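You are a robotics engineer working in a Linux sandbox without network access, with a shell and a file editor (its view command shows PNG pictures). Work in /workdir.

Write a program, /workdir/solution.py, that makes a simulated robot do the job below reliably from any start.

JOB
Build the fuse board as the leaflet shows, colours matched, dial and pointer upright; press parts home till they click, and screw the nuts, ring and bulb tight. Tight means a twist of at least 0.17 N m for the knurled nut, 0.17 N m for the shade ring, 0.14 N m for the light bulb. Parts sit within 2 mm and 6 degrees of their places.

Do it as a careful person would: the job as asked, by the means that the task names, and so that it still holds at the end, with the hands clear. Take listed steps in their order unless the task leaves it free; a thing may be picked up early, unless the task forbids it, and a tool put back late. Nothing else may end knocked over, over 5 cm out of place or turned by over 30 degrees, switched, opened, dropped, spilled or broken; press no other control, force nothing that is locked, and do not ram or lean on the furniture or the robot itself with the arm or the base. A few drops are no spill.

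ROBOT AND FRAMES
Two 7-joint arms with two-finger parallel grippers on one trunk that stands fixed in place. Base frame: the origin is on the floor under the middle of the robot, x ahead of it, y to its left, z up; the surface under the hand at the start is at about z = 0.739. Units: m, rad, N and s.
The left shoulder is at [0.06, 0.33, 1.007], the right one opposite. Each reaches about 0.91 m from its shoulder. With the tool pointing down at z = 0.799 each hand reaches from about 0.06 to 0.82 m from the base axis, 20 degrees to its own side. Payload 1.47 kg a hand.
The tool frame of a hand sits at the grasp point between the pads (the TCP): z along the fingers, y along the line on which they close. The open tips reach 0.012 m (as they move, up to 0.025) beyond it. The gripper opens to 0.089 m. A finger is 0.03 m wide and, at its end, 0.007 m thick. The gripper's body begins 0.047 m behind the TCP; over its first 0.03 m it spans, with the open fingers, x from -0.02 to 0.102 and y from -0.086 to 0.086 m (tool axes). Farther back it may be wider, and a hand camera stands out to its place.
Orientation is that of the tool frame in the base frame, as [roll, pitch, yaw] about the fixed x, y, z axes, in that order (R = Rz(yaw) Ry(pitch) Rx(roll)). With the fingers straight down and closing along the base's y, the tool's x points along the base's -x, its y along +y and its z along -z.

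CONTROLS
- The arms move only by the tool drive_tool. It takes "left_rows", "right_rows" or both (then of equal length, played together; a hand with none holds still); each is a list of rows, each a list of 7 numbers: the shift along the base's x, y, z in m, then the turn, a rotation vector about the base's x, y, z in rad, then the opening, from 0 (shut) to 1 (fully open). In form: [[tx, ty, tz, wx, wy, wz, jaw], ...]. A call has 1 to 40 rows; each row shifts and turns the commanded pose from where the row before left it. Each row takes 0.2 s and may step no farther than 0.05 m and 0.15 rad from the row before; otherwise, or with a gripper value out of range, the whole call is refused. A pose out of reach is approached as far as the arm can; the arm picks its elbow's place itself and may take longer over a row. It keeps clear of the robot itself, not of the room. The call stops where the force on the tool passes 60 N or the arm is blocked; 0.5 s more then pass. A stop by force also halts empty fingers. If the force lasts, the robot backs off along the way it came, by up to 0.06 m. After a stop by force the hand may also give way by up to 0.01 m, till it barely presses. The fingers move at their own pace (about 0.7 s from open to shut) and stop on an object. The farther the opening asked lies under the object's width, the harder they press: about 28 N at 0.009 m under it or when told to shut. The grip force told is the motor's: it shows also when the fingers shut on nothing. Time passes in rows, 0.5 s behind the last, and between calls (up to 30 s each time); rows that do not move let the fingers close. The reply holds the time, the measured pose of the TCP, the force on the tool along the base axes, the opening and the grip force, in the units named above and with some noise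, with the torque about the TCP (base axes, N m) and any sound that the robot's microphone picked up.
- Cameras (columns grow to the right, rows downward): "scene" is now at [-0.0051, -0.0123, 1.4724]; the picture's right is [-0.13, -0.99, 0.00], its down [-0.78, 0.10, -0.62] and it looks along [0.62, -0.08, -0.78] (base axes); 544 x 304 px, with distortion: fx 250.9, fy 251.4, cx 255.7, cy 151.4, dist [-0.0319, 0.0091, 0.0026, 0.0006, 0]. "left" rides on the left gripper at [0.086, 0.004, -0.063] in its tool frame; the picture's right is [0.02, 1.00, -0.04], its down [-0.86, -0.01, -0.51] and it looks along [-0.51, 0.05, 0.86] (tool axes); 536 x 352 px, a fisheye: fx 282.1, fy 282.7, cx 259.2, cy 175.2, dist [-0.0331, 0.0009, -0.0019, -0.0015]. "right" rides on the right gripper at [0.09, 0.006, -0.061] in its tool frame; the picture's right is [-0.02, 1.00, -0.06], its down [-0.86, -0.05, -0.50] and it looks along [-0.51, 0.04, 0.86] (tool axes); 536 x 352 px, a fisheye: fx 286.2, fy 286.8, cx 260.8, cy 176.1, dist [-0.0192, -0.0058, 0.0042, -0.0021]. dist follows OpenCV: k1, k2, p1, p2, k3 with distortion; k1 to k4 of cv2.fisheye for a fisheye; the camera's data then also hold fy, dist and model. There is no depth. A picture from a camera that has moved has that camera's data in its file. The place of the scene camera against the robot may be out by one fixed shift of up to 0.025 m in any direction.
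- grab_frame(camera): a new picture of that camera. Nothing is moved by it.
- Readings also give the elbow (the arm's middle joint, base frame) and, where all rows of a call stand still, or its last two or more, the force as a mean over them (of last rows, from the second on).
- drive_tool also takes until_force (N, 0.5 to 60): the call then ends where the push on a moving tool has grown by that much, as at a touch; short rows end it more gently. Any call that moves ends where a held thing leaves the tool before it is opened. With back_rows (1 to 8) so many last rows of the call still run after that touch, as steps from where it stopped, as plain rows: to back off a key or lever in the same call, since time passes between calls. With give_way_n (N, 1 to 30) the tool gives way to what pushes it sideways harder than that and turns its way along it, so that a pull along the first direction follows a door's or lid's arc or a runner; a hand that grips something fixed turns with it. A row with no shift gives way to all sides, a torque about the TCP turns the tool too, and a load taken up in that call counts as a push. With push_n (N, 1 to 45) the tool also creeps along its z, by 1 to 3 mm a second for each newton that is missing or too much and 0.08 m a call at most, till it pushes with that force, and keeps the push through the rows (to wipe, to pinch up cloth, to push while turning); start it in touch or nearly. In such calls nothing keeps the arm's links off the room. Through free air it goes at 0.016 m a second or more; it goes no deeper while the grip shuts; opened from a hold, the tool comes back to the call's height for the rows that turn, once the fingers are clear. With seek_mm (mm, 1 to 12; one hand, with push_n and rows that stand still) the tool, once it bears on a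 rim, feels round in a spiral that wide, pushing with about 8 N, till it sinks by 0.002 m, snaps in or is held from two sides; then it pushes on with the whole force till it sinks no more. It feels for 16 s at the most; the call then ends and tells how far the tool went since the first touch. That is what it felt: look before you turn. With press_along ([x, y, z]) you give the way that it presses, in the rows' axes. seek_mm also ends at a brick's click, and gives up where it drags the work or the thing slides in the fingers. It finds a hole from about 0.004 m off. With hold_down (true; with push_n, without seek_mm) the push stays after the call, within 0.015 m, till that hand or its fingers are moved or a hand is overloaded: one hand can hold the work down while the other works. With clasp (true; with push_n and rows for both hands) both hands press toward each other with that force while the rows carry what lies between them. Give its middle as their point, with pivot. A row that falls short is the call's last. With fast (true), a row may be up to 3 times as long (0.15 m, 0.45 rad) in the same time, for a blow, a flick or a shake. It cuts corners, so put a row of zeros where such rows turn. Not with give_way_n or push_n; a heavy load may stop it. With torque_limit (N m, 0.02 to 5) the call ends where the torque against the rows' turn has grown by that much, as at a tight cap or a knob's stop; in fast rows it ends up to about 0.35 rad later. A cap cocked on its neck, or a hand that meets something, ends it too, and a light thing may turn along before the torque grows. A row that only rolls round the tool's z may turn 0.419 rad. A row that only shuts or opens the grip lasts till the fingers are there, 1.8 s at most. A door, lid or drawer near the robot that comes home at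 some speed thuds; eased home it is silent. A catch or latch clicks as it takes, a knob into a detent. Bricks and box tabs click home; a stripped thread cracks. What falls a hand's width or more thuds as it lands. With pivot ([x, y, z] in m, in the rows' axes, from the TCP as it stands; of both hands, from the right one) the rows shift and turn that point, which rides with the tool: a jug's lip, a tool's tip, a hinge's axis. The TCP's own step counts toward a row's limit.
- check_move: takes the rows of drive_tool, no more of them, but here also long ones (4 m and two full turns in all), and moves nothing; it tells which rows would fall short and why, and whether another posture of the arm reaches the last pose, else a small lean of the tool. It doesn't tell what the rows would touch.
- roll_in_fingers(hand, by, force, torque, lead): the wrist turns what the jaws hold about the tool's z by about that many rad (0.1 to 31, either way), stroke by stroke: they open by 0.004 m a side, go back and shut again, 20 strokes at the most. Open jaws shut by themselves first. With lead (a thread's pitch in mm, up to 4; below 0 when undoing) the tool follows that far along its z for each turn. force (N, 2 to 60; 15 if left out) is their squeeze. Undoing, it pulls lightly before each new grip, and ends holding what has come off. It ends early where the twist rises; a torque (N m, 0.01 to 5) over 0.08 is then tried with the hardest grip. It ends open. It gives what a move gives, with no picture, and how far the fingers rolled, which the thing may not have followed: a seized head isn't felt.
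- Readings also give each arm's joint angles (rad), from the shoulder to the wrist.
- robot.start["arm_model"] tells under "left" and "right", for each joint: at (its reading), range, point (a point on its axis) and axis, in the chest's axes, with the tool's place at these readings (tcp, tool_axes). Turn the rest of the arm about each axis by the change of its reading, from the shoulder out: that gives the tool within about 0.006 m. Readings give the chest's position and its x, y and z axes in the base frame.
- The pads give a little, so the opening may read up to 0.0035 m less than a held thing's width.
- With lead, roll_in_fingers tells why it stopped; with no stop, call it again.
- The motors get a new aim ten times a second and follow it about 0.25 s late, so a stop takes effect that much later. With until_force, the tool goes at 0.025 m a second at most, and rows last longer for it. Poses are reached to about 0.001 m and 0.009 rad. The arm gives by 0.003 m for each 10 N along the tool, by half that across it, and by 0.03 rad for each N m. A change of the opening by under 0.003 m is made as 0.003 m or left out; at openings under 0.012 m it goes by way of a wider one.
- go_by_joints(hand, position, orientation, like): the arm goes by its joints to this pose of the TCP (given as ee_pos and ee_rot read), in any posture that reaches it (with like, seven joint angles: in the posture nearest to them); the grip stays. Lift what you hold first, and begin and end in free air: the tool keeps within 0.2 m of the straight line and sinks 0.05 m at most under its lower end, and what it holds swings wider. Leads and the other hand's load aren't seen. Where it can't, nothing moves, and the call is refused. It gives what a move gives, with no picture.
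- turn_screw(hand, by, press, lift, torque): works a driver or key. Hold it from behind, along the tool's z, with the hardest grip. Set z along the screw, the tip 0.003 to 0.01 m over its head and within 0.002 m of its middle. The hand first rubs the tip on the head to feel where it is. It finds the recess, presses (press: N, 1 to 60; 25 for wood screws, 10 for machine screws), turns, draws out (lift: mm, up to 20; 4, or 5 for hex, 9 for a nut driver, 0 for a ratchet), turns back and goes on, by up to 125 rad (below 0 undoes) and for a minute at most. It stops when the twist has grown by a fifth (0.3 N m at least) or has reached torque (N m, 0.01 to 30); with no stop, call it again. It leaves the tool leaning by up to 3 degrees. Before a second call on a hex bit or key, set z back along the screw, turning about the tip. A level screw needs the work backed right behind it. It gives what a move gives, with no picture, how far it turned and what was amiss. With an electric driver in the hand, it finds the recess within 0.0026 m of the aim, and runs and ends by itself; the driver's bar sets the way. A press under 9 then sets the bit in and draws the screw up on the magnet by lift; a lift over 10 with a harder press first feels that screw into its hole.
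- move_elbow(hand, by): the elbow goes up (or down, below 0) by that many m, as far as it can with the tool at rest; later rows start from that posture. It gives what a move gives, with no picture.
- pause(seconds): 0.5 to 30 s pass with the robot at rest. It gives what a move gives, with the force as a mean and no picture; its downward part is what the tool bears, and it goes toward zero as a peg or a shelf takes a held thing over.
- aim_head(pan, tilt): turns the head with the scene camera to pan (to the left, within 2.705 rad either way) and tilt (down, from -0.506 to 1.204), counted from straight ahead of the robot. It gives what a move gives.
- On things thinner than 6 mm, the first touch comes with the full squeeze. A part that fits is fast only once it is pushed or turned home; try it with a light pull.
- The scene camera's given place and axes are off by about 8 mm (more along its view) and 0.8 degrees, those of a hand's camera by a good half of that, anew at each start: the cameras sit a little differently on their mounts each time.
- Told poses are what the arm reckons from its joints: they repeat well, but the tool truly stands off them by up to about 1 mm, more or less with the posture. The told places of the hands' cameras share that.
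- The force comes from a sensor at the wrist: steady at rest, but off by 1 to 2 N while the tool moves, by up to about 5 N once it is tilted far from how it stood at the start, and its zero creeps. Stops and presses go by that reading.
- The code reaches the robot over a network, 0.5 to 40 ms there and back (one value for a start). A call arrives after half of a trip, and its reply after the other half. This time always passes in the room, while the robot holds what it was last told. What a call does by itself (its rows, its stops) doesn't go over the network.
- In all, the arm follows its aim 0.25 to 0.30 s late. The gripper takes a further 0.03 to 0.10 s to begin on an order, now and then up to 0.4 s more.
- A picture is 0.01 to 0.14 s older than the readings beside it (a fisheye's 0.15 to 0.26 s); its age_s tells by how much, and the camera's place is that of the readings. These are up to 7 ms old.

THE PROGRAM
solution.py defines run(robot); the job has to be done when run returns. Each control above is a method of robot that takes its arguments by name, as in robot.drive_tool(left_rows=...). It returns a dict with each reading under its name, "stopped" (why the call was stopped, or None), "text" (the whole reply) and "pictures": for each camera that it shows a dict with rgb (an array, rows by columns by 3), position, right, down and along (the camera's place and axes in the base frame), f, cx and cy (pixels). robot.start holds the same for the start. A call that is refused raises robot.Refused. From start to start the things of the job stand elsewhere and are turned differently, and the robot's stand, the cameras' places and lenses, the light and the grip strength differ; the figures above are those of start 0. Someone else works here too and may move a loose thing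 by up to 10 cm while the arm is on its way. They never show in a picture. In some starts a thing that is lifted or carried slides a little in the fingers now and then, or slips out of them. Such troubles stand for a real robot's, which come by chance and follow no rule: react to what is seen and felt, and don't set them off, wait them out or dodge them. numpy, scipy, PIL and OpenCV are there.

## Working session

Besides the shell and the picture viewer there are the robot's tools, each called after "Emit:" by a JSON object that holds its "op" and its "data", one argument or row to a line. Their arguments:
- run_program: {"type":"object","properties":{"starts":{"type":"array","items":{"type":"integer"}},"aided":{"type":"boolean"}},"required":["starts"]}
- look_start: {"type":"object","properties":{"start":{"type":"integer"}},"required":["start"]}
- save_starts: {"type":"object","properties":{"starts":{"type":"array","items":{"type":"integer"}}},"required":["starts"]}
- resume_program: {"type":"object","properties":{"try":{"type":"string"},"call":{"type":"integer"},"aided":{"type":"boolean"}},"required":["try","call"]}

Start 0 reads:
clock: 0.0
left_ee_pos: [0.4595, 0.0559, 1.0194]
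left_ee_rot: [3.14, 0.0, -3.14]
left_ft_force: [0.0, 0.0, 0.0]
left_torque: [0.0, 0.0, 0.0]
left_finger_gap: 0.0889
left_grasp_force: 0.0
left_joint angles: [0.426, 0.023, 0.176, 1.864, -0.005, 1.257, -2.536]
left_elbow: [0.109, 0.297, 1.2989]
right_ee_pos: [0.4542, -0.4458, 1.0906]
right_ee_rot: [3.141, 0.0, -3.142]
right_ft_force: [0.0, 0.0, 0.0]
right_torque: [0.0, 0.0, 0.0]
right_finger_gap: 0.0889
right_grasp_force: 0.0
right_joint angles: [-1.248, -0.349, 0.794, 1.918, 0.248, 1.477, 2.634]
right_elbow: [0.075, -0.2559, 1.295]
chest position: [-0.0001, 0.0001, 1.0069]
chest axes: [[1.0, -0.0004, 0.0], [0.0004, 1.0, 0.0], [0.0, 0.0, 1.0]]
head pan, tilt: [-0.127, 0.897]
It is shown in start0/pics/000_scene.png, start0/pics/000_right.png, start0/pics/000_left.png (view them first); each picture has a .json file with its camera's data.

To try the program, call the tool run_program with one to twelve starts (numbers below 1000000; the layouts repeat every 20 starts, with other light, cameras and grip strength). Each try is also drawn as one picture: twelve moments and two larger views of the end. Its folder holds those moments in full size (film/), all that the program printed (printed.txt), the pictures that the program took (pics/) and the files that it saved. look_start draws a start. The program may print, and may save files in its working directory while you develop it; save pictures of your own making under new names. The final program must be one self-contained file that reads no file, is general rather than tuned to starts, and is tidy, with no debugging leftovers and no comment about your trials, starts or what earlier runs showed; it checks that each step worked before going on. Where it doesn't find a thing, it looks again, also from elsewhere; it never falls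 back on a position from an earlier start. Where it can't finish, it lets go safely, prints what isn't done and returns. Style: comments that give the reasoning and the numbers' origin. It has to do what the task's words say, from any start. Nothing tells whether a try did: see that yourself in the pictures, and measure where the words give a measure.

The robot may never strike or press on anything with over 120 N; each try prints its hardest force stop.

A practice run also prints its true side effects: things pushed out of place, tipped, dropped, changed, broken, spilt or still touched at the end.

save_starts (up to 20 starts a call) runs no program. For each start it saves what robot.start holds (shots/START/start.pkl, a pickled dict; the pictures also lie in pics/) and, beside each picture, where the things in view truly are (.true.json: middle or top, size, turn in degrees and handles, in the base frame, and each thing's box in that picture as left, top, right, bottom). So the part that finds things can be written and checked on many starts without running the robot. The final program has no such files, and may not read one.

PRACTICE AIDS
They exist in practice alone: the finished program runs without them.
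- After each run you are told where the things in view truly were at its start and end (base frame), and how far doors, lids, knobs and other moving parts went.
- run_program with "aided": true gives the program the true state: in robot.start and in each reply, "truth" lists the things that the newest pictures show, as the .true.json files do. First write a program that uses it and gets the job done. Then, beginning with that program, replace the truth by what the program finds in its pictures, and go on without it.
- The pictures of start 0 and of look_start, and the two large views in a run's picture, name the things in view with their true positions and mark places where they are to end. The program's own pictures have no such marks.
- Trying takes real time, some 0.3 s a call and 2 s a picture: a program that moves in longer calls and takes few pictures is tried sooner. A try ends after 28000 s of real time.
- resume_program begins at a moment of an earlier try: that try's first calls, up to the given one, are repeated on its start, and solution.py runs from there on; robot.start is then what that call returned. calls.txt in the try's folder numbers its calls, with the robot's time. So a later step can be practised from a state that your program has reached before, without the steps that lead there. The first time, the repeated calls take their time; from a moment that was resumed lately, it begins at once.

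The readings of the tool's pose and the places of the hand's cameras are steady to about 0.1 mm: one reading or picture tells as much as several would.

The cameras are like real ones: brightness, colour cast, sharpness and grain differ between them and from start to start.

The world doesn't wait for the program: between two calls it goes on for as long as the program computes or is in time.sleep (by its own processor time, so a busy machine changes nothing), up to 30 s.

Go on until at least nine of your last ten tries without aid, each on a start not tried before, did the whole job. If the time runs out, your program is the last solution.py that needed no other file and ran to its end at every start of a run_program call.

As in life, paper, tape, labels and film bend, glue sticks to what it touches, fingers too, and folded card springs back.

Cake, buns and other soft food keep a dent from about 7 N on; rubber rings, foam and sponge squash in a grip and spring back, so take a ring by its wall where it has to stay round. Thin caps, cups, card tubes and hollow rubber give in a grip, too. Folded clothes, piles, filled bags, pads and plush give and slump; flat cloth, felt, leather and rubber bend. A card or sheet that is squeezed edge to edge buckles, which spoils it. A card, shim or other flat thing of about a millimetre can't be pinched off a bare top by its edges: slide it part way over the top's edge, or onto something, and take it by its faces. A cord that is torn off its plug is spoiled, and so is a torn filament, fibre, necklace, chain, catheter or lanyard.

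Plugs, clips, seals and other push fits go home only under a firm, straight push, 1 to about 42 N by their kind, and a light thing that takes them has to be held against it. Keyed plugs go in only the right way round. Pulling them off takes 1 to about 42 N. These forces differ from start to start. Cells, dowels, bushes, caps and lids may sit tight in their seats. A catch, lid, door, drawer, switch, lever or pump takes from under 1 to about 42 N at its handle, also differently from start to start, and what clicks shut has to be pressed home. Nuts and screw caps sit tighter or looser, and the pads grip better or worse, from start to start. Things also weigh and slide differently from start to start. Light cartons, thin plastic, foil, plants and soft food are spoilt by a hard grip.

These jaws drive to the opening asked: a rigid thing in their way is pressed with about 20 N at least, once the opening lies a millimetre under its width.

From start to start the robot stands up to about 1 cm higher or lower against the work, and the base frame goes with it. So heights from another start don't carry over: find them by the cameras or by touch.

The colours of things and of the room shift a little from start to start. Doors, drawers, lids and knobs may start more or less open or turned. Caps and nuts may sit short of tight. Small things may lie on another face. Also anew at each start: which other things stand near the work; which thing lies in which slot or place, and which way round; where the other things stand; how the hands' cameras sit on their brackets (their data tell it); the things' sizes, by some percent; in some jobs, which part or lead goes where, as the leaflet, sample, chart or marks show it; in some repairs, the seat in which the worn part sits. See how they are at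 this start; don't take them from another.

```bash
cd /workdir; ls -laR . | head -50; cat start0/pics/*.json; nproc; free -g; python3 -c "import cv2,numpy,scipy;print(cv2.__version__,numpy.__version__,scipy.__version__)"
```

```text
.:
total 16
drwxr-xr-x  4 agent agent 4096 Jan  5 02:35 .
drwxr-xr-x 22 root  root  4096 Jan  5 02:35 ..
drwxr-xr-x  2 agent agent 4096 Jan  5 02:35 pics
drwxr-xr-x  3 agent agent 4096 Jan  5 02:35 start0

./pics:
total 8
drwxr-xr-x 2 agent agent 4096 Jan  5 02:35 .
drwxr-xr-x 4 agent agent 4096 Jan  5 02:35 ..

./start0:
total 12
drwxr-xr-x 3 agent agent 4096 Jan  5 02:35 .
drwxr-xr-x 4 agent agent 4096 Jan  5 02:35 ..
drwxr-xr-x 2 agent agent 4096 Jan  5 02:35 pics

./start0/pics:
total 816
drwxr-xr-x 2 agent agent   4096 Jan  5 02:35 .
drwxr-xr-x 3 agent agent   4096 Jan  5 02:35 ..
-rw-r--r-- 1 agent agent    276 Jan  1  1970 000_left.json
-rw-r--r-- 1 agent agent 271976 Jan  1  1970 000_left.png
-rw-r--r-- 1 agent agent    275 Jan  1  1970 000_right.json
-rw-r--r-- 1 agent agent 256950 Jan  1  1970 000_right.png
-rw-r--r-- 1 agent agent    277 Jan  1  1970 000_scene.json
-rw-r--r-- 1 agent agent 281907 Jan  1  1970 000_scene.png
{"position": [0.3732, 0.0596, 1.0823], "right": [-0.0196, 0.999, 0.0423], "down": [0.8598, -0.0048, 0.5105], "along": [0.5102, 0.0463, -0.8589], "f": 282.1, "cx": 259.2, "cy": 175.2, "fy": 282.7, "dist": [-0.0331, 0.0009, -0.0019, -0.0015], "model": "fisheye", "age_s": 0.192}{"position": [0.3645, -0.4398, 1.1514], "right": [0.0187, 0.9981, 0.0591], "down": [0.8628, -0.046, 0.5034], "along": [0.5052, 0.0415, -0.862], "f": 286.2, "cx": 260.8, "cy": 176.1, "fy": 286.8, "dist": [-0.0192, -0.0058, 0.0042, -0.0021], "model": "fisheye", "age_s": 0.251}{"position": [-0.0051, -0.0123, 1.4724], "right": [-0.1266, -0.992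, 0.0], "down": [-0.7756, 0.099, -0.6234], "along": [0.6184, -0.0789, -0.7819], "f": 250.9, "cx": 255.7, "cy": 151.4, "fy": 251.4, "dist": [-0.0319, 0.0091, 0.0026, 0.0006, 0], "model": "radial", "age_s": 0.023}2
               total        used        free      shared  buff/cache   available
Mem:               3           0           3           0           0           3
Swap:              0           0           0
4.12.0 2.3.5 1.16.1
```

View /workdir/start0/pics/000_scene.png

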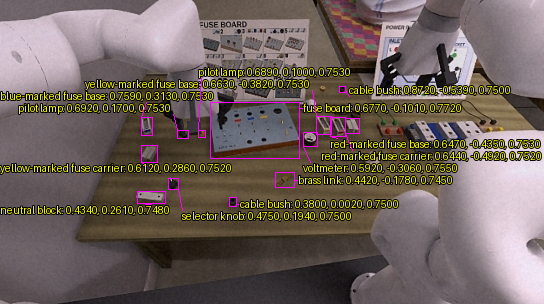

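View /workdir/start0/pics/000_right.png

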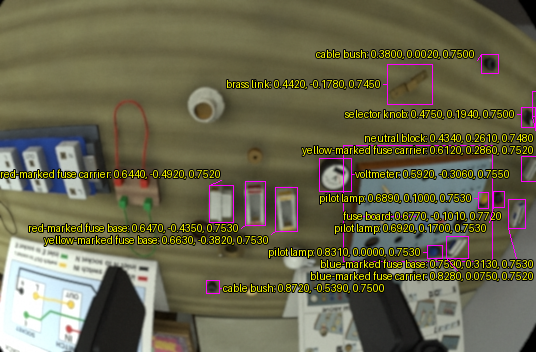

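View /workdir/start0/pics/000_left.png

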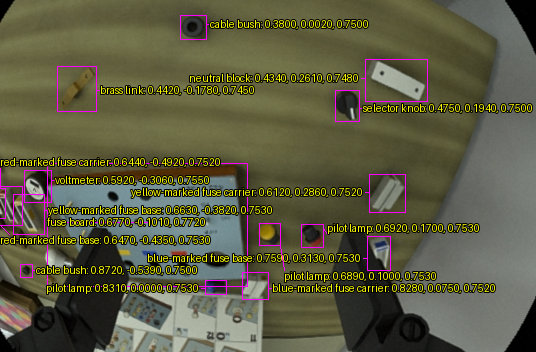

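Emit:
{"op": "save_starts", "data": {
  "starts": [0,1,2,3,4,5,6,7,8,9,10,11,12,13,14,15,16,17,18,19]
}}

```text
shots/0: start.pkl, pics/000_scene.true.json, pics/000_right.true.json, pics/000_left.true.json
shots/1: start.pkl, pics/000_scene.true.json, pics/000_right.true.json, pics/000_left.true.json
shots/2: start.pkl, pics/000_scene.true.json, pics/000_right.true.json, pics/000_left.true.json
shots/3: start.pkl, pics/000_scene.true.json, pics/000_right.true.json, pics/000_left.true.json
shots/4: start.pkl, pics/000_scene.true.json, pics/000_right.true.json, pics/000_left.true.json
shots/5: start.pkl, pics/000_scene.true.json, pics/000_right.true.json, pics/000_left.true.json
shots/6: start.pkl, pics/000_scene.true.json, pics/000_right.true.json, pics/000_left.true.json
shots/7: start.pkl, pics/000_scene.true.json, pics/000_right.true.json, pics/000_left.true.json
shots/8: start.pkl, pics/000_scene.true.json, pics/000_right.true.json, pics/000_left.true.json
shots/9: start.pkl, pics/000_scene.true.json, pics/000_right.true.json, pics/000_left.true.json
shots/10: start.pkl, pics/000_scene.true.json, pics/000_right.true.json, pics/000_left.true.json
shots/11: start.pkl, pics/000_scene.true.json, pics/000_right.true.json, pics/000_left.true.json
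shots/12: start.pkl, pics/000_scene.true.json, pics/000_right.true.json, pics/000_left.true.json
shots/13: start.pkl, pics/000_scene.true.json, pics/000_right.true.json, pics/000_left.true.json
shots/14: start.pkl, pics/000_scene.true.json, pics/000_right.true.json, pics/000_left.true.json
shots/15: start.pkl, pics/000_scene.true.json, pics/000_right.true.json, pics/000_left.true.json
shots/16: start.pkl, pics/000_scene.true.json, pics/000_right.true.json, pics/000_left.true.json
shots/17: start.pkl, pics/000_scene.true.json, pics/000_right.true.json, pics/000_left.true.json
shots/18: start.pkl, pics/000_scene.true.json, pics/000_right.true.json, pics/000_left.true.json
shots/19: start.pkl, pics/000_scene.true.json, pics/000_right.true.json, pics/000_left.true.json
```

Emit:
{"op": "look_start", "data": {
  "start": 0
}}

```text
clock: 0.0
left_ee_pos: [0.4595, 0.0559, 1.0194]
left_ee_rot: [3.14, 0.0, -3.14]
left_ft_force: [0.0, 0.0, 0.0]
left_torque: [0.0, 0.0, 0.0]
left_finger_gap: 0.0889
left_grasp_force: 0.0
left_joint angles: [0.426, 0.023, 0.176, 1.864, -0.005, 1.257, -2.536]
left_elbow: [0.109, 0.297, 1.2989]
right_ee_pos: [0.4542, -0.4458, 1.0906]
right_ee_rot: [3.141, 0.0, -3.142]
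right_ft_force: [0.0, 0.0, 0.0]
right_torque: [0.0, 0.0, 0.0]
right_finger_gap: 0.0889
right_grasp_force: 0.0
right_joint angles: [-1.248, -0.349, 0.794, 1.918, 0.248, 1.477, 2.634]
right_elbow: [0.075, -0.2559, 1.295]
chest position: [-0.0001, 0.0001, 1.0069]
chest axes: [[1.0, -0.0004, 0.0], [0.0004, 1.0, 0.0], [0.0, 0.0, 1.0]]
head pan, tilt: [-0.127, 0.897]
pictures: runs/002_start0/pics/000_scene.png, runs/002_start0/pics/000_right.png, runs/002_start0/pics/000_left.png
```

```bash
cd /workdir; ls -R shots/0 runs; cat shots/0/pics/000_scene.true.json; python3 -c "
import pickle
s=pickle.load(open('shots/0/start.pkl','rb'))
for k,v in s.items():
    if k!='pictures': print(k,v)
print({k:list(v.keys()) for k,v in s['pictures'].items()})
"; pip list 2>/dev/null; which gcc g++ cc clang
```

```text
runs:
002_start0

runs/002_start0:
pics

runs/002_start0/pics:
000_left.json
000_left.png
000_right.json
000_right.png
000_scene.json
000_scene.png

shots/0:
pics
start.pkl

shots/0/pics:
000_left.json
000_left.png
000_left.true.json
000_right.json
000_right.png
000_right.true.json
000_scene.json
000_scene.png
000_scene.true.json
{"time_s": 0.0, "things": [{"name": "fuse board", "centre": [0.677, -0.101, 0.772], "size": [0.312, 0.208, 0.065], "yaw": -87.0, "tilt": 0, "foot_top_z": [0.739, 0.805], "box": [210, 102, 299, 158]}, {"name": "neutral block", "centre": [0.434, 0.261, 0.748], "size": [0.025, 0.083, 0.017], "yaw": -15.0, "tilt": 0, "foot_top_z": [0.739, 0.756], "box": [137, 191, 165, 203]}, {"name": "brass link", "centre": [0.442, -0.178, 0.745], "size": [0.015, 0.079, 0.011], "yaw": 33.0, "tilt": 0, "foot_top_z": [0.739, 0.751], "box": [275, 172, 294, 187]}, {"name": "red-marked fuse base", "centre": [0.647, -0.435, 0.753], "size": [0.03, 0.074, 0.026], "yaw": 89.0,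 "tilt": 0, "foot_top_z": [0.739, 0.766], "box": [330, 117, 345, 136]}, {"name": "red-marked fuse carrier", "centre": [0.644, -0.492, 0.752], "size": [0.025, 0.06, 0.037], "yaw": 83.0, "tilt": 90, "foot_top_z": [0.739, 0.764], "box": [345, 118, 359, 133]}, {"name": "pilot lamp", "centre": [0.692, 0.17, 0.753], "size": [0.027, 0.027, 0.036], "yaw": -145.0, "tilt": 79, "foot_top_z": [0.736, 0.769], "box": [177, 130, 188, 138]}, {"name": "blue-marked fuse base", "centre": [0.759, 0.313, 0.753], "size": [0.03, 0.074, 0.026], "yaw": -77.0, "tilt": 0, "foot_top_z": [0.739, 0.766], "box": [141, 117, 152, 135]}, {"name": "blue-marked fuse carrier", "centre": [0.828, 0.075, 0.752], "size": [0.025, 0.06, 0.037], "yaw": -107.0, "tilt": 90, "foot_top_z": [0.739, 0.764]}, {"name": "pilot lamp", "centre": [0.831, 0.0, 0.753], "size": [0.027, 0.027, 0.036], "yaw": 74.0, "tilt": 79, "foot_top_z": [0.736, 0.769]}, {"name": "yellow-marked fuse base", "centre": [0.663, -0.382, 0.753], "size": [0.03, 0.074, 0.026], "yaw": -85.0, "tilt": 0, "foot_top_z": [0.739, 0.766], "box": [316, 116, 331, 134]}, {"name": "yellow-marked fuse carrier", "centre": [0.612, 0.286, 0.752], "size": [0.025, 0.06, 0.037], "yaw": 71.0, "tilt": 90, "foot_top_z": [0.739, 0.764], "box": [141, 145, 157, 162]}, {"name": "pilot lamp", "centre": [0.689, 0.1, 0.753], "size": [0.027, 0.027, 0.036], "yaw": 31.0, "tilt": 79, "foot_top_z": [0.736, 0.769], "box": [198, 130, 205, 137]}, {"name": "voltmeter", "centre": [0.592, -0.306, 0.755], "size": [0.051, 0.051, 0.032], "yaw": -119.0, "tilt": 0, "foot_top_z": [0.739, 0.771], "box": [303, 132, 317, 146]}, {"name": "selector knob", "centre": [0.475, 0.194, 0.75], "size": [0.032, 0.034, 0.021], "yaw": -73.0, "tilt": 0, "foot_top_z": [0.739, 0.76], "box": [168, 178, 178, 189]}, {"name":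 "cable bush", "centre": [0.872, -0.539, 0.75], "size": [0.026, 0.024, 0.02], "yaw": -16.0, "tilt": 0, "foot_top_z": [0.739, 0.76], "box": [339, 86, 345, 92]}, {"name": "cable bush", "centre": [0.38, 0.002, 0.75], "size": [0.026, 0.024, 0.02], "yaw": 161.0, "tilt": 0, "foot_top_z": [0.739, 0.76], "box": [229, 197, 236, 206]}]}stopped None
text clock: 0.0
left_ee_pos: [0.4595, 0.0559, 1.0194]
left_ee_rot: [3.14, 0.0, -3.14]
left_ft_force: [0.0, 0.0, 0.0]
left_torque: [0.0, 0.0, 0.0]
left_finger_gap: 0.0889
left_grasp_force: 0.0
left_joint angles: [0.426, 0.023, 0.176, 1.864, -0.005, 1.257, -2.536]
left_elbow: [0.109, 0.297, 1.2989]
right_ee_pos: [0.4542, -0.4458, 1.0906]
right_ee_rot: [3.141, 0.0, -3.142]
right_ft_force: [0.0, 0.0, 0.0]
right_torque: [0.0, 0.0, 0.0]
right_finger_gap: 0.0889
right_grasp_force: 0.0
right_joint angles: [-1.248, -0.349, 0.794, 1.918, 0.248, 1.477, 2.634]
right_elbow: [0.075, -0.2559, 1.295]
chest position: [-0.0001, 0.0001, 1.0069]
chest axes: [[1.0, -0.0004, 0.0], [0.0004, 1.0, 0.0], [0.0, 0.0, 1.0]]
head pan, tilt: [-0.127, 0.897]
clock 0.0
left_ee_pos [0.4595, 0.0559, 1.0194]
left_ee_rot [3.14, 0.0, -3.14]
left_ft_force [0.0, 0.0, 0.0]
left_torque [0.0, 0.0, 0.0]
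left_finger_gap 0.0889
left_grasp_force 0.0
left_joint angles [0.426, 0.023, 0.176, 1.864, -0.005, 1.257, -2.536]
left_elbow [0.109, 0.297, 1.2989]
right_ee_pos [0.4542, -0.4458, 1.0906]
right_ee_rot [3.141, 0.0, -3.142]
right_ft_force [0.0, 0.0, 0.0]
right_torque [0.0, 0.0, 0.0]
right_finger_gap 0.0889
right_grasp_force 0.0
right_joint angles [-1.248, -0.349, 0.794, 1.918, 0.248, 1.477, 2.634]
right_elbow [0.075, -0.2559, 1.295]
chest position [-0.0001, 0.0001, 1.0069]
chest axes [[1.0, -0.0004, 0.0], [0.0004, 1.0, 0.0], [0.0, 0.0, 1.0]]
head pan, tilt [-0.127, 0.897]
arm_model {'left': {'at': [0.42621, 0.02286, 0.17698, 1.86331, -0.00489, 1.25716, -2.53544], 'range': [[-3.05433, 3.05433], [-2.02458, 2.05949], [-3.05433, 3.05433], [-0.05236, 3.15905], [-3.05433, 3.05433], [-1.65806, 3.10669], [-3.05433, 3.05433]], 'point': [[0.06, 0.33, 0.0], [0.06, 0.33, 0.0], [0.0661, 0.3272, 0.2929], [0.1093, 0.2975, 0.2917], [0.3972, 0.099, 0.2593], [0.3972, 0.099, 0.2593], [0.4596, 0.0559, 0.1622]], 'axis': [[0.0, 0.0, -1.0], [0.4134, 0.9105, 0.0], [-0.0208, 0.0094, -0.9997], [0.5672, 0.8235, -0.004], [-0.7823, 0.5404, 0.3098], [0.5685, 0.8227, 0.0006], [0.0007, -0.0013, 1.0]], 'slides': [False, False, False, False, False, False, False], 'tcp': [0.4595, 0.0561, 0.0124], 'tool_axes': [[-1.0, -0.0015, 0.0007], [-0.0015, 1.0, 0.0013], [-0.0007, 0.0013, -1.0]]}, 'right': {'at': [-1.24843, -0.34941, 0.795, 1.91812, 0.24836, 1.47672, 2.633], 'range': [[-3.05433, 3.05433], [-2.02458, 2.05949], [-3.05433, 3.05433], [-0.05236, 3.15905], [-3.05433, 3.05433], [-1.65806, 3.10669], [-3.05433, 3.05433]], 'point': [[0.06, -0.33, 0.0], [0.06, -0.33, 0.0], [0.0282, -0.2349, 0.2753], [0.0747, -0.2557, 0.2879], [0.388, -0.4086, 0.3303], [0.388, -0.4086, 0.3303], [0.4543, -0.4456, 0.2333]], 'axis': [[0.0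, 0.0, 1.0], [0.9485, 0.3168, 0.0], [-0.1085, 0.3247, 0.9396], [0.4517, 0.858, -0.2444], [0.8696, -0.4847, -0.0944], [0.4869, 0.8735, 0.0003], [-0.0003, 0.0005, -1.0]], 'slides': [False, False, False, False, False, False, False], 'tcp': [0.4543, -0.4455, 0.0835], 'tool_axes': [[-1.0, -0.0001, 0.0003], [-0.0001, 1.0, 0.0005], [-0.0003, 0.0005, -1.0]]}}
{'scene': ['position', 'right', 'down', 'along', 'f', 'cx', 'cy', 'fy', 'dist', 'model', 'age_s', 'rgb'], 'right': ['position', 'right', 'down', 'along', 'f', 'cx', 'cy', 'fy', 'dist', 'model', 'age_s', 'rgb'], 'left': ['position', 'right', 'down', 'along', 'f', 'cx', 'cy', 'fy', 'dist', 'model', 'age_s', 'rgb']}which: no gcc in (/usr/local/sbin:/usr/local/bin:/usr/sbin:/usr/bin:/sbin:/bin)
which: no g++ in (/usr/local/sbin:/usr/local/bin:/usr/sbin:/usr/bin:/sbin:/bin)
which: no cc in (/usr/local/sbin:/usr/local/bin:/usr/sbin:/usr/bin:/sbin:/bin)
which: no clang in (/usr/local/sbin:/usr/local/bin:/usr/sbin:/usr/bin:/sbin:/bin)
```

```bash
cd /workdir; python3 --version; python3 -c "import pkgutil;print([m.name for m in pkgutil.iter_modules() if 'site-packages' in str(m.module_finder)])"; mkdir -p v; cat > t.py <<'E'
import json,pickle,cv2,numpy as np
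for s in range(20):
    d={}
    for c in ['scene','left','right']:
        for t in json.load(open(f'shots/{s}/pics/000_{c}.true.json'))['things']:
            t.pop('box',None)
            d[(t['name'],tuple(t.get('centre',t.get('top'))))]=t
    if s<4:
        print(s)
        for t in d.values(): print('  ',*t.values())
    else: print(s,len(d),*list(d.values())[0].values())
E
python3 t.py
python3 -c "
import cv2,numpy as np
im=[cv2.resize(cv2.imread(f'shots/0/pics/000_{c}.png'),None,fx=2.6,fy=2.6,interpolation=cv2.INTER_CUBIC) for c in ['scene','left','right']]
for i,c in zip(im,'slr'): cv2.imwrite(f'v/{c}.png',i)
"
```

```text
Python 3.13.15
['OpenGL', 'PIL', 'absl', 'etils', 'fsspec', 'glfw', 'importlib_resources', 'mujoco', 'numpy', 'scipy', 'typing_extensions', 'zipp']
0
   fuse board [0.677, -0.101, 0.772] [0.312, 0.208, 0.065] -87.0 0 [0.739, 0.805]
   neutral block [0.434, 0.261, 0.748] [0.025, 0.083, 0.017] -15.0 0 [0.739, 0.756]
   brass link [0.442, -0.178, 0.745] [0.015, 0.079, 0.011] 33.0 0 [0.739, 0.751]
   red-marked fuse base [0.647, -0.435, 0.753] [0.03, 0.074, 0.026] 89.0 0 [0.739, 0.766]
   red-marked fuse carrier [0.644, -0.492, 0.752] [0.025, 0.06, 0.037] 83.0 90 [0.739, 0.764]
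   pilot lamp [0.692, 0.17, 0.753] [0.027, 0.027, 0.036] -145.0 79 [0.736, 0.769]
   blue-marked fuse base [0.759, 0.313, 0.753] [0.03, 0.074, 0.026] -77.0 0 [0.739, 0.766]
   blue-marked fuse carrier [0.828, 0.075, 0.752] [0.025, 0.06, 0.037] -107.0 90 [0.739, 0.764]
   pilot lamp [0.831, 0.0, 0.753] [0.027, 0.027, 0.036] 74.0 79 [0.736, 0.769]
   yellow-marked fuse base [0.663, -0.382, 0.753] [0.03, 0.074, 0.026] -85.0 0 [0.739, 0.766]
   yellow-marked fuse carrier [0.612, 0.286, 0.752] [0.025, 0.06, 0.037] 71.0 90 [0.739, 0.764]
   pilot lamp [0.689, 0.1, 0.753] [0.027, 0.027, 0.036] 31.0 79 [0.736, 0.769]
   voltmeter [0.592, -0.306, 0.755] [0.051, 0.051, 0.032] -119.0 0 [0.739, 0.771]
   selector knob [0.475, 0.194, 0.75] [0.032, 0.034, 0.021] -73.0 0 [0.739, 0.76]
   cable bush [0.872, -0.539, 0.75] [0.026, 0.024, 0.02] -16.0 0 [0.739, 0.76]
   cable bush [0.38, 0.002, 0.75] [0.026, 0.024, 0.02] 161.0 0 [0.739, 0.76]
1
   fuse board [0.624, 0.03, 0.772] [0.333, 0.222, 0.07] -79.0 0 [0.737, 0.806]
   neutral block [0.388, -0.012, 0.746] [0.026, 0.089, 0.018] 41.0 0 [0.737, 0.755]
   brass link [0.445, -0.11, 0.743] [0.016, 0.085, 0.012] -175.0 0 [0.737, 0.749]
   yellow-marked fuse base [0.579, 0.359, 0.751] [0.032, 0.079, 0.028] 0.0 0 [0.737, 0.765]
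   yellow-marked fuse carrier [0.507, -0.351, 0.75] [0.026, 0.064, 0.04] -119.0 90 [0.737, 0.763]
   pilot lamp [0.762, 0.25, 0.751] [0.029, 0.029, 0.038] -44.0 79 [0.733, 0.769]
   red-marked fuse base [0.357, 0.338, 0.751] [0.032, 0.079, 0.028] 130.0 0 [0.737, 0.765]
   red-marked fuse carrier [0.797, 0.344, 0.75] [0.026, 0.064, 0.04] -107.0 90 [0.737, 0.763]
   pilot lamp [0.477, 0.356, 0.751] [0.029, 0.029, 0.038] -19.0 79 [0.733, 0.769]
   blue-marked fuse base [0.751, 0.418, 0.751] [0.032, 0.079, 0.028] 72.0 0 [0.737, 0.765]
   blue-marked fuse carrier [0.852, -0.44, 0.75] [0.026, 0.064, 0.04] -98.0 90 [0.737, 0.763]
   pilot lamp [0.522, 0.247, 0.751] [0.029, 0.029, 0.038] 92.0 79 [0.733, 0.769]
   voltmeter [0.656, 0.262, 0.754] [0.055, 0.055, 0.034] -103.0 0 [0.737, 0.771]
   selector knob [0.569, -0.272, 0.748] [0.034, 0.036, 0.022] -113.0 0 [0.737, 0.759]
   cable bush [0.705, -0.269, 0.748] [0.027, 0.026, 0.022] 26.0 0 [0.737, 0.758]
   cable bush [0.37, -0.316, 0.748] [0.027, 0.026, 0.022] 128.0 0 [0.737, 0.758]
2
   fuse board [0.629, 0.057, 0.773] [0.332, 0.222, 0.069] -71.0 0 [0.738, 0.808]
   neutral block [0.457, -0.052, 0.747] [0.026, 0.089, 0.018] 114.0 0 [0.738, 0.756]
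   brass link [0.543, -0.188, 0.744] [0.016, 0.085, 0.012] 124.0 0 [0.738, 0.75]
   red-marked fuse base [0.784, 0.225, 0.752] [0.032, 0.079, 0.028] 0.0 0 [0.738, 0.766]
   red-marked fuse carrier [0.87, -0.226, 0.751] [0.026, 0.063, 0.04] -93.0 90 [0.738, 0.764]
   pilot lamp [0.463, 0.3, 0.752] [0.029, 0.029, 0.038] -7.0 79 [0.734, 0.77]
   blue-marked fuse base [0.705, 0.406, 0.752] [0.032, 0.079, 0.028] -136.0 0 [0.738, 0.766]
   blue-marked fuse carrier [0.858, 0.414, 0.751] [0.026, 0.063, 0.04] -69.0 90 [0.738, 0.764]
   pilot lamp [0.675, 0.545, 0.752] [0.029, 0.029, 0.038] -48.0 79 [0.734, 0.77]
   yellow-marked fuse base [0.604, 0.336, 0.752] [0.032, 0.079, 0.028] 89.0 0 [0.738, 0.766]
   yellow-marked fuse carrier [0.66, -0.206, 0.751] [0.026, 0.063, 0.04] 32.0 90 [0.738, 0.764]
   pilot lamp [0.573, 0.538, 0.752] [0.029, 0.029, 0.038] -176.0 79 [0.734, 0.77]
   voltmeter [0.418, 0.128, 0.755] [0.054, 0.054, 0.034] 117.0 0 [0.738, 0.772]
   selector knob [0.48, -0.428, 0.749] [0.034, 0.036, 0.022] -119.0 0 [0.738, 0.76]
   cable bush [0.862, -0.299, 0.749] [0.027, 0.026, 0.022] 149.0 0 [0.738, 0.76]
   cable bush [0.69, -0.139, 0.749] [0.027, 0.026, 0.022] -80.0 0 [0.738, 0.76]
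3
   fuse board [0.587, 0.082, 0.77] [0.343, 0.229, 0.072] -100.0 0 [0.734, 0.806]
   neutral block [0.657, 0.309, 0.744] [0.027, 0.091, 0.019] 121.0 0 [0.734, 0.753]
   brass link [0.38, -0.071, 0.741] [0.017, 0.087, 0.012] 94.0 0 [0.734, 0.747]
   red-marked fuse base [0.375, 0.3, 0.749] [0.033, 0.081, 0.029] 85.0 0 [0.734, 0.763]
   red-marked fuse carrier [0.548, 0.381, 0.748] [0.027, 0.065, 0.041] 160.0 90 [0.734, 0.761]
   pilot lamp [0.361, 0.369, 0.749] [0.03, 0.03, 0.039] -113.0 79 [0.73, 0.767]
   blue-marked fuse base [0.745, 0.299, 0.749] [0.033, 0.081, 0.029] -166.0 0 [0.734, 0.763]
   blue-marked fuse carrier [0.708, 0.469, 0.748] [0.027, 0.065, 0.041] -50.0 90 [0.734, 0.761]
   pilot lamp [0.594, 0.548, 0.749] [0.03, 0.03, 0.039] -92.0 79 [0.73, 0.767]
   yellow-marked fuse base [0.456, -0.162, 0.749] [0.033, 0.081, 0.029] 45.0 0 [0.734, 0.763]
   yellow-marked fuse carrier [0.258, 0.288, 0.748] [0.027, 0.065, 0.041] -160.0 90 [0.734, 0.761]
   pilot lamp [0.456, 0.434, 0.749] [0.03, 0.03, 0.039] -15.0 79 [0.73, 0.767]
   voltmeter [0.569, -0.162, 0.752] [0.056, 0.056, 0.035] 113.0 0 [0.734, 0.769]
   selector knob [0.571, -0.385, 0.746] [0.035, 0.037, 0.023] 61.0 0 [0.734, 0.757]
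   cable bush [0.672, -0.158, 0.745] [0.028, 0.027, 0.022] 74.0 0 [0.734, 0.757]
   cable bush [0.756, -0.172, 0.745] [0.028, 0.027, 0.022] 18.0 0 [0.734, 0.757]
4 16 fuse board [0.612, -0.021, 0.785] [0.337, 0.225, 0.07] -79.0 0 [0.75, 0.82]
5 16 fuse board [0.596, -0.096, 0.768] [0.345, 0.23, 0.072] -90.0 0 [0.732, 0.804]
6 16 fuse board [0.669, 0.057, 0.777] [0.313, 0.209, 0.065] -77.0 0 [0.744, 0.81]
7 16 fuse board [0.625, -0.024, 0.782] [0.356, 0.238, 0.074] -96.0 0 [0.745, 0.819]
8 16 fuse board [0.594, 0.262, 0.766] [0.334, 0.223, 0.07] -88.0 0 [0.731, 0.801]
9 16 fuse board [0.61, 0.04, 0.777] [0.35, 0.233, 0.073] -93.0 0 [0.74, 0.814]
10 16 fuse board [0.609, 0.037, 0.77] [0.306, 0.204, 0.064] -86.0 0 [0.738, 0.802]
11 16 fuse board [0.674, 0.067, 0.773] [0.337, 0.224, 0.07] -90.0 0 [0.738, 0.808]
12 16 fuse board [0.505, 0.098, 0.763] [0.312, 0.208, 0.065] 2.0 0 [0.73, 0.795]
13 16 fuse board [0.443, 0.147, 0.768] [0.315, 0.21, 0.066] -1.0 0 [0.735, 0.801]
14 16 fuse board [0.606, -0.026, 0.786] [0.355, 0.237, 0.074] -79.0 0 [0.749, 0.823]
15 16 fuse board [0.661, -0.05, 0.77] [0.314, 0.209, 0.066] -90.0 0 [0.738, 0.803]
16 16 fuse board [0.405, -0.086, 0.776] [0.33, 0.22, 0.069] 4.0 0 [0.742, 0.811]
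17 16 fuse board [0.605, -0.027, 0.778] [0.34, 0.227, 0.071] -88.0 0 [0.742, 0.813]
18 16 fuse board [0.614, 0.039, 0.771] [0.314, 0.209, 0.066] -83.0 0 [0.738, 0.804]
19 16 fuse board [0.635, 0.105, 0.771] [0.312, 0.208, 0.065] -68.0 0 [0.738, 0.804]
```

View /workdir/v/s.png

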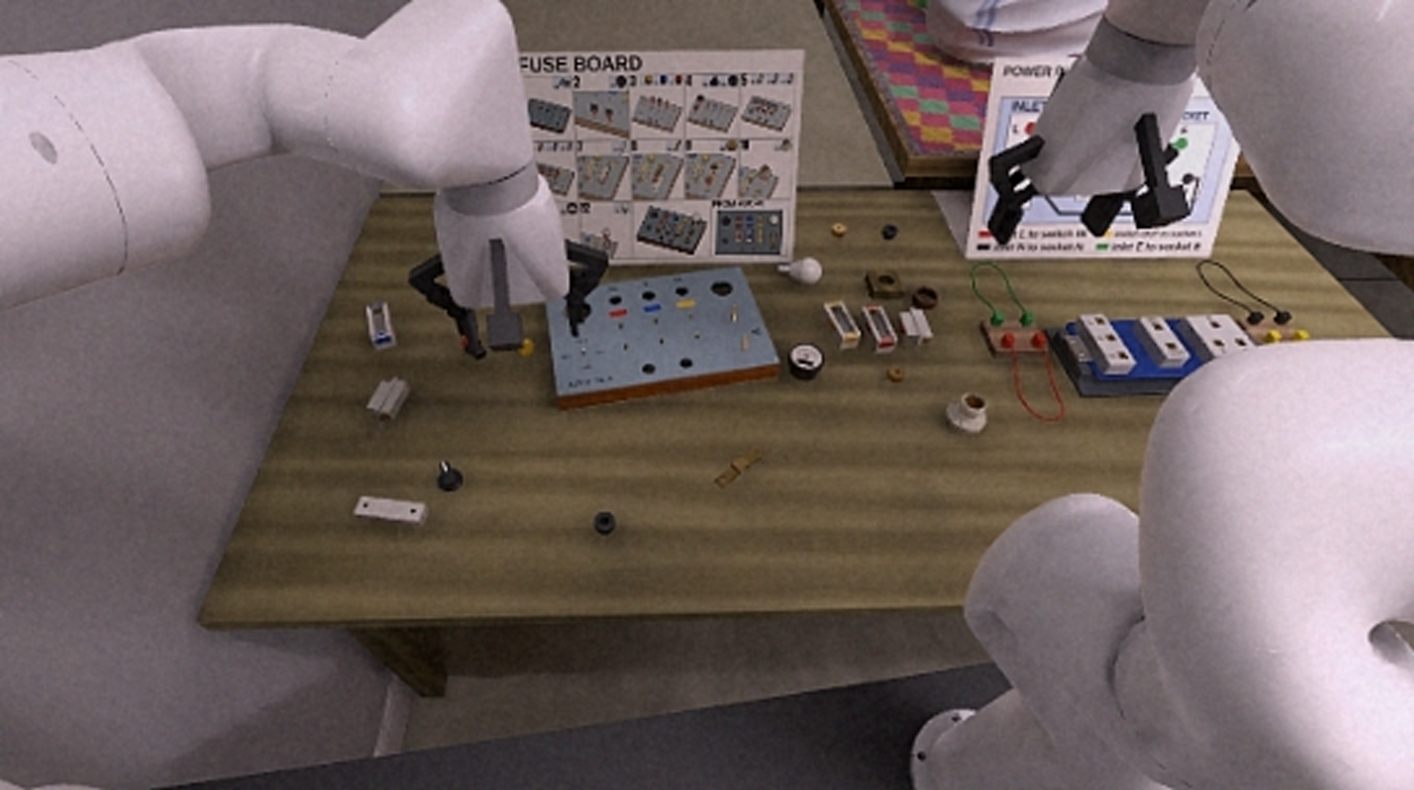

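```bash
cd /workdir; python3 -c "
import cv2,numpy as np
for k in range(0,20,4):
    im=[cv2.resize(cv2.imread(f'shots/{s}/pics/000_scene.png'),None,fx=1.7,fy=1.7,interpolation=cv2.INTER_CUBIC) for s in range(k,k+4)]
    cv2.imwrite(f'v/m{k}.png',np.vstack([np.hstack(im[:2]),np.hstack(im[2:])]))
"
```

```text
(no output)
```

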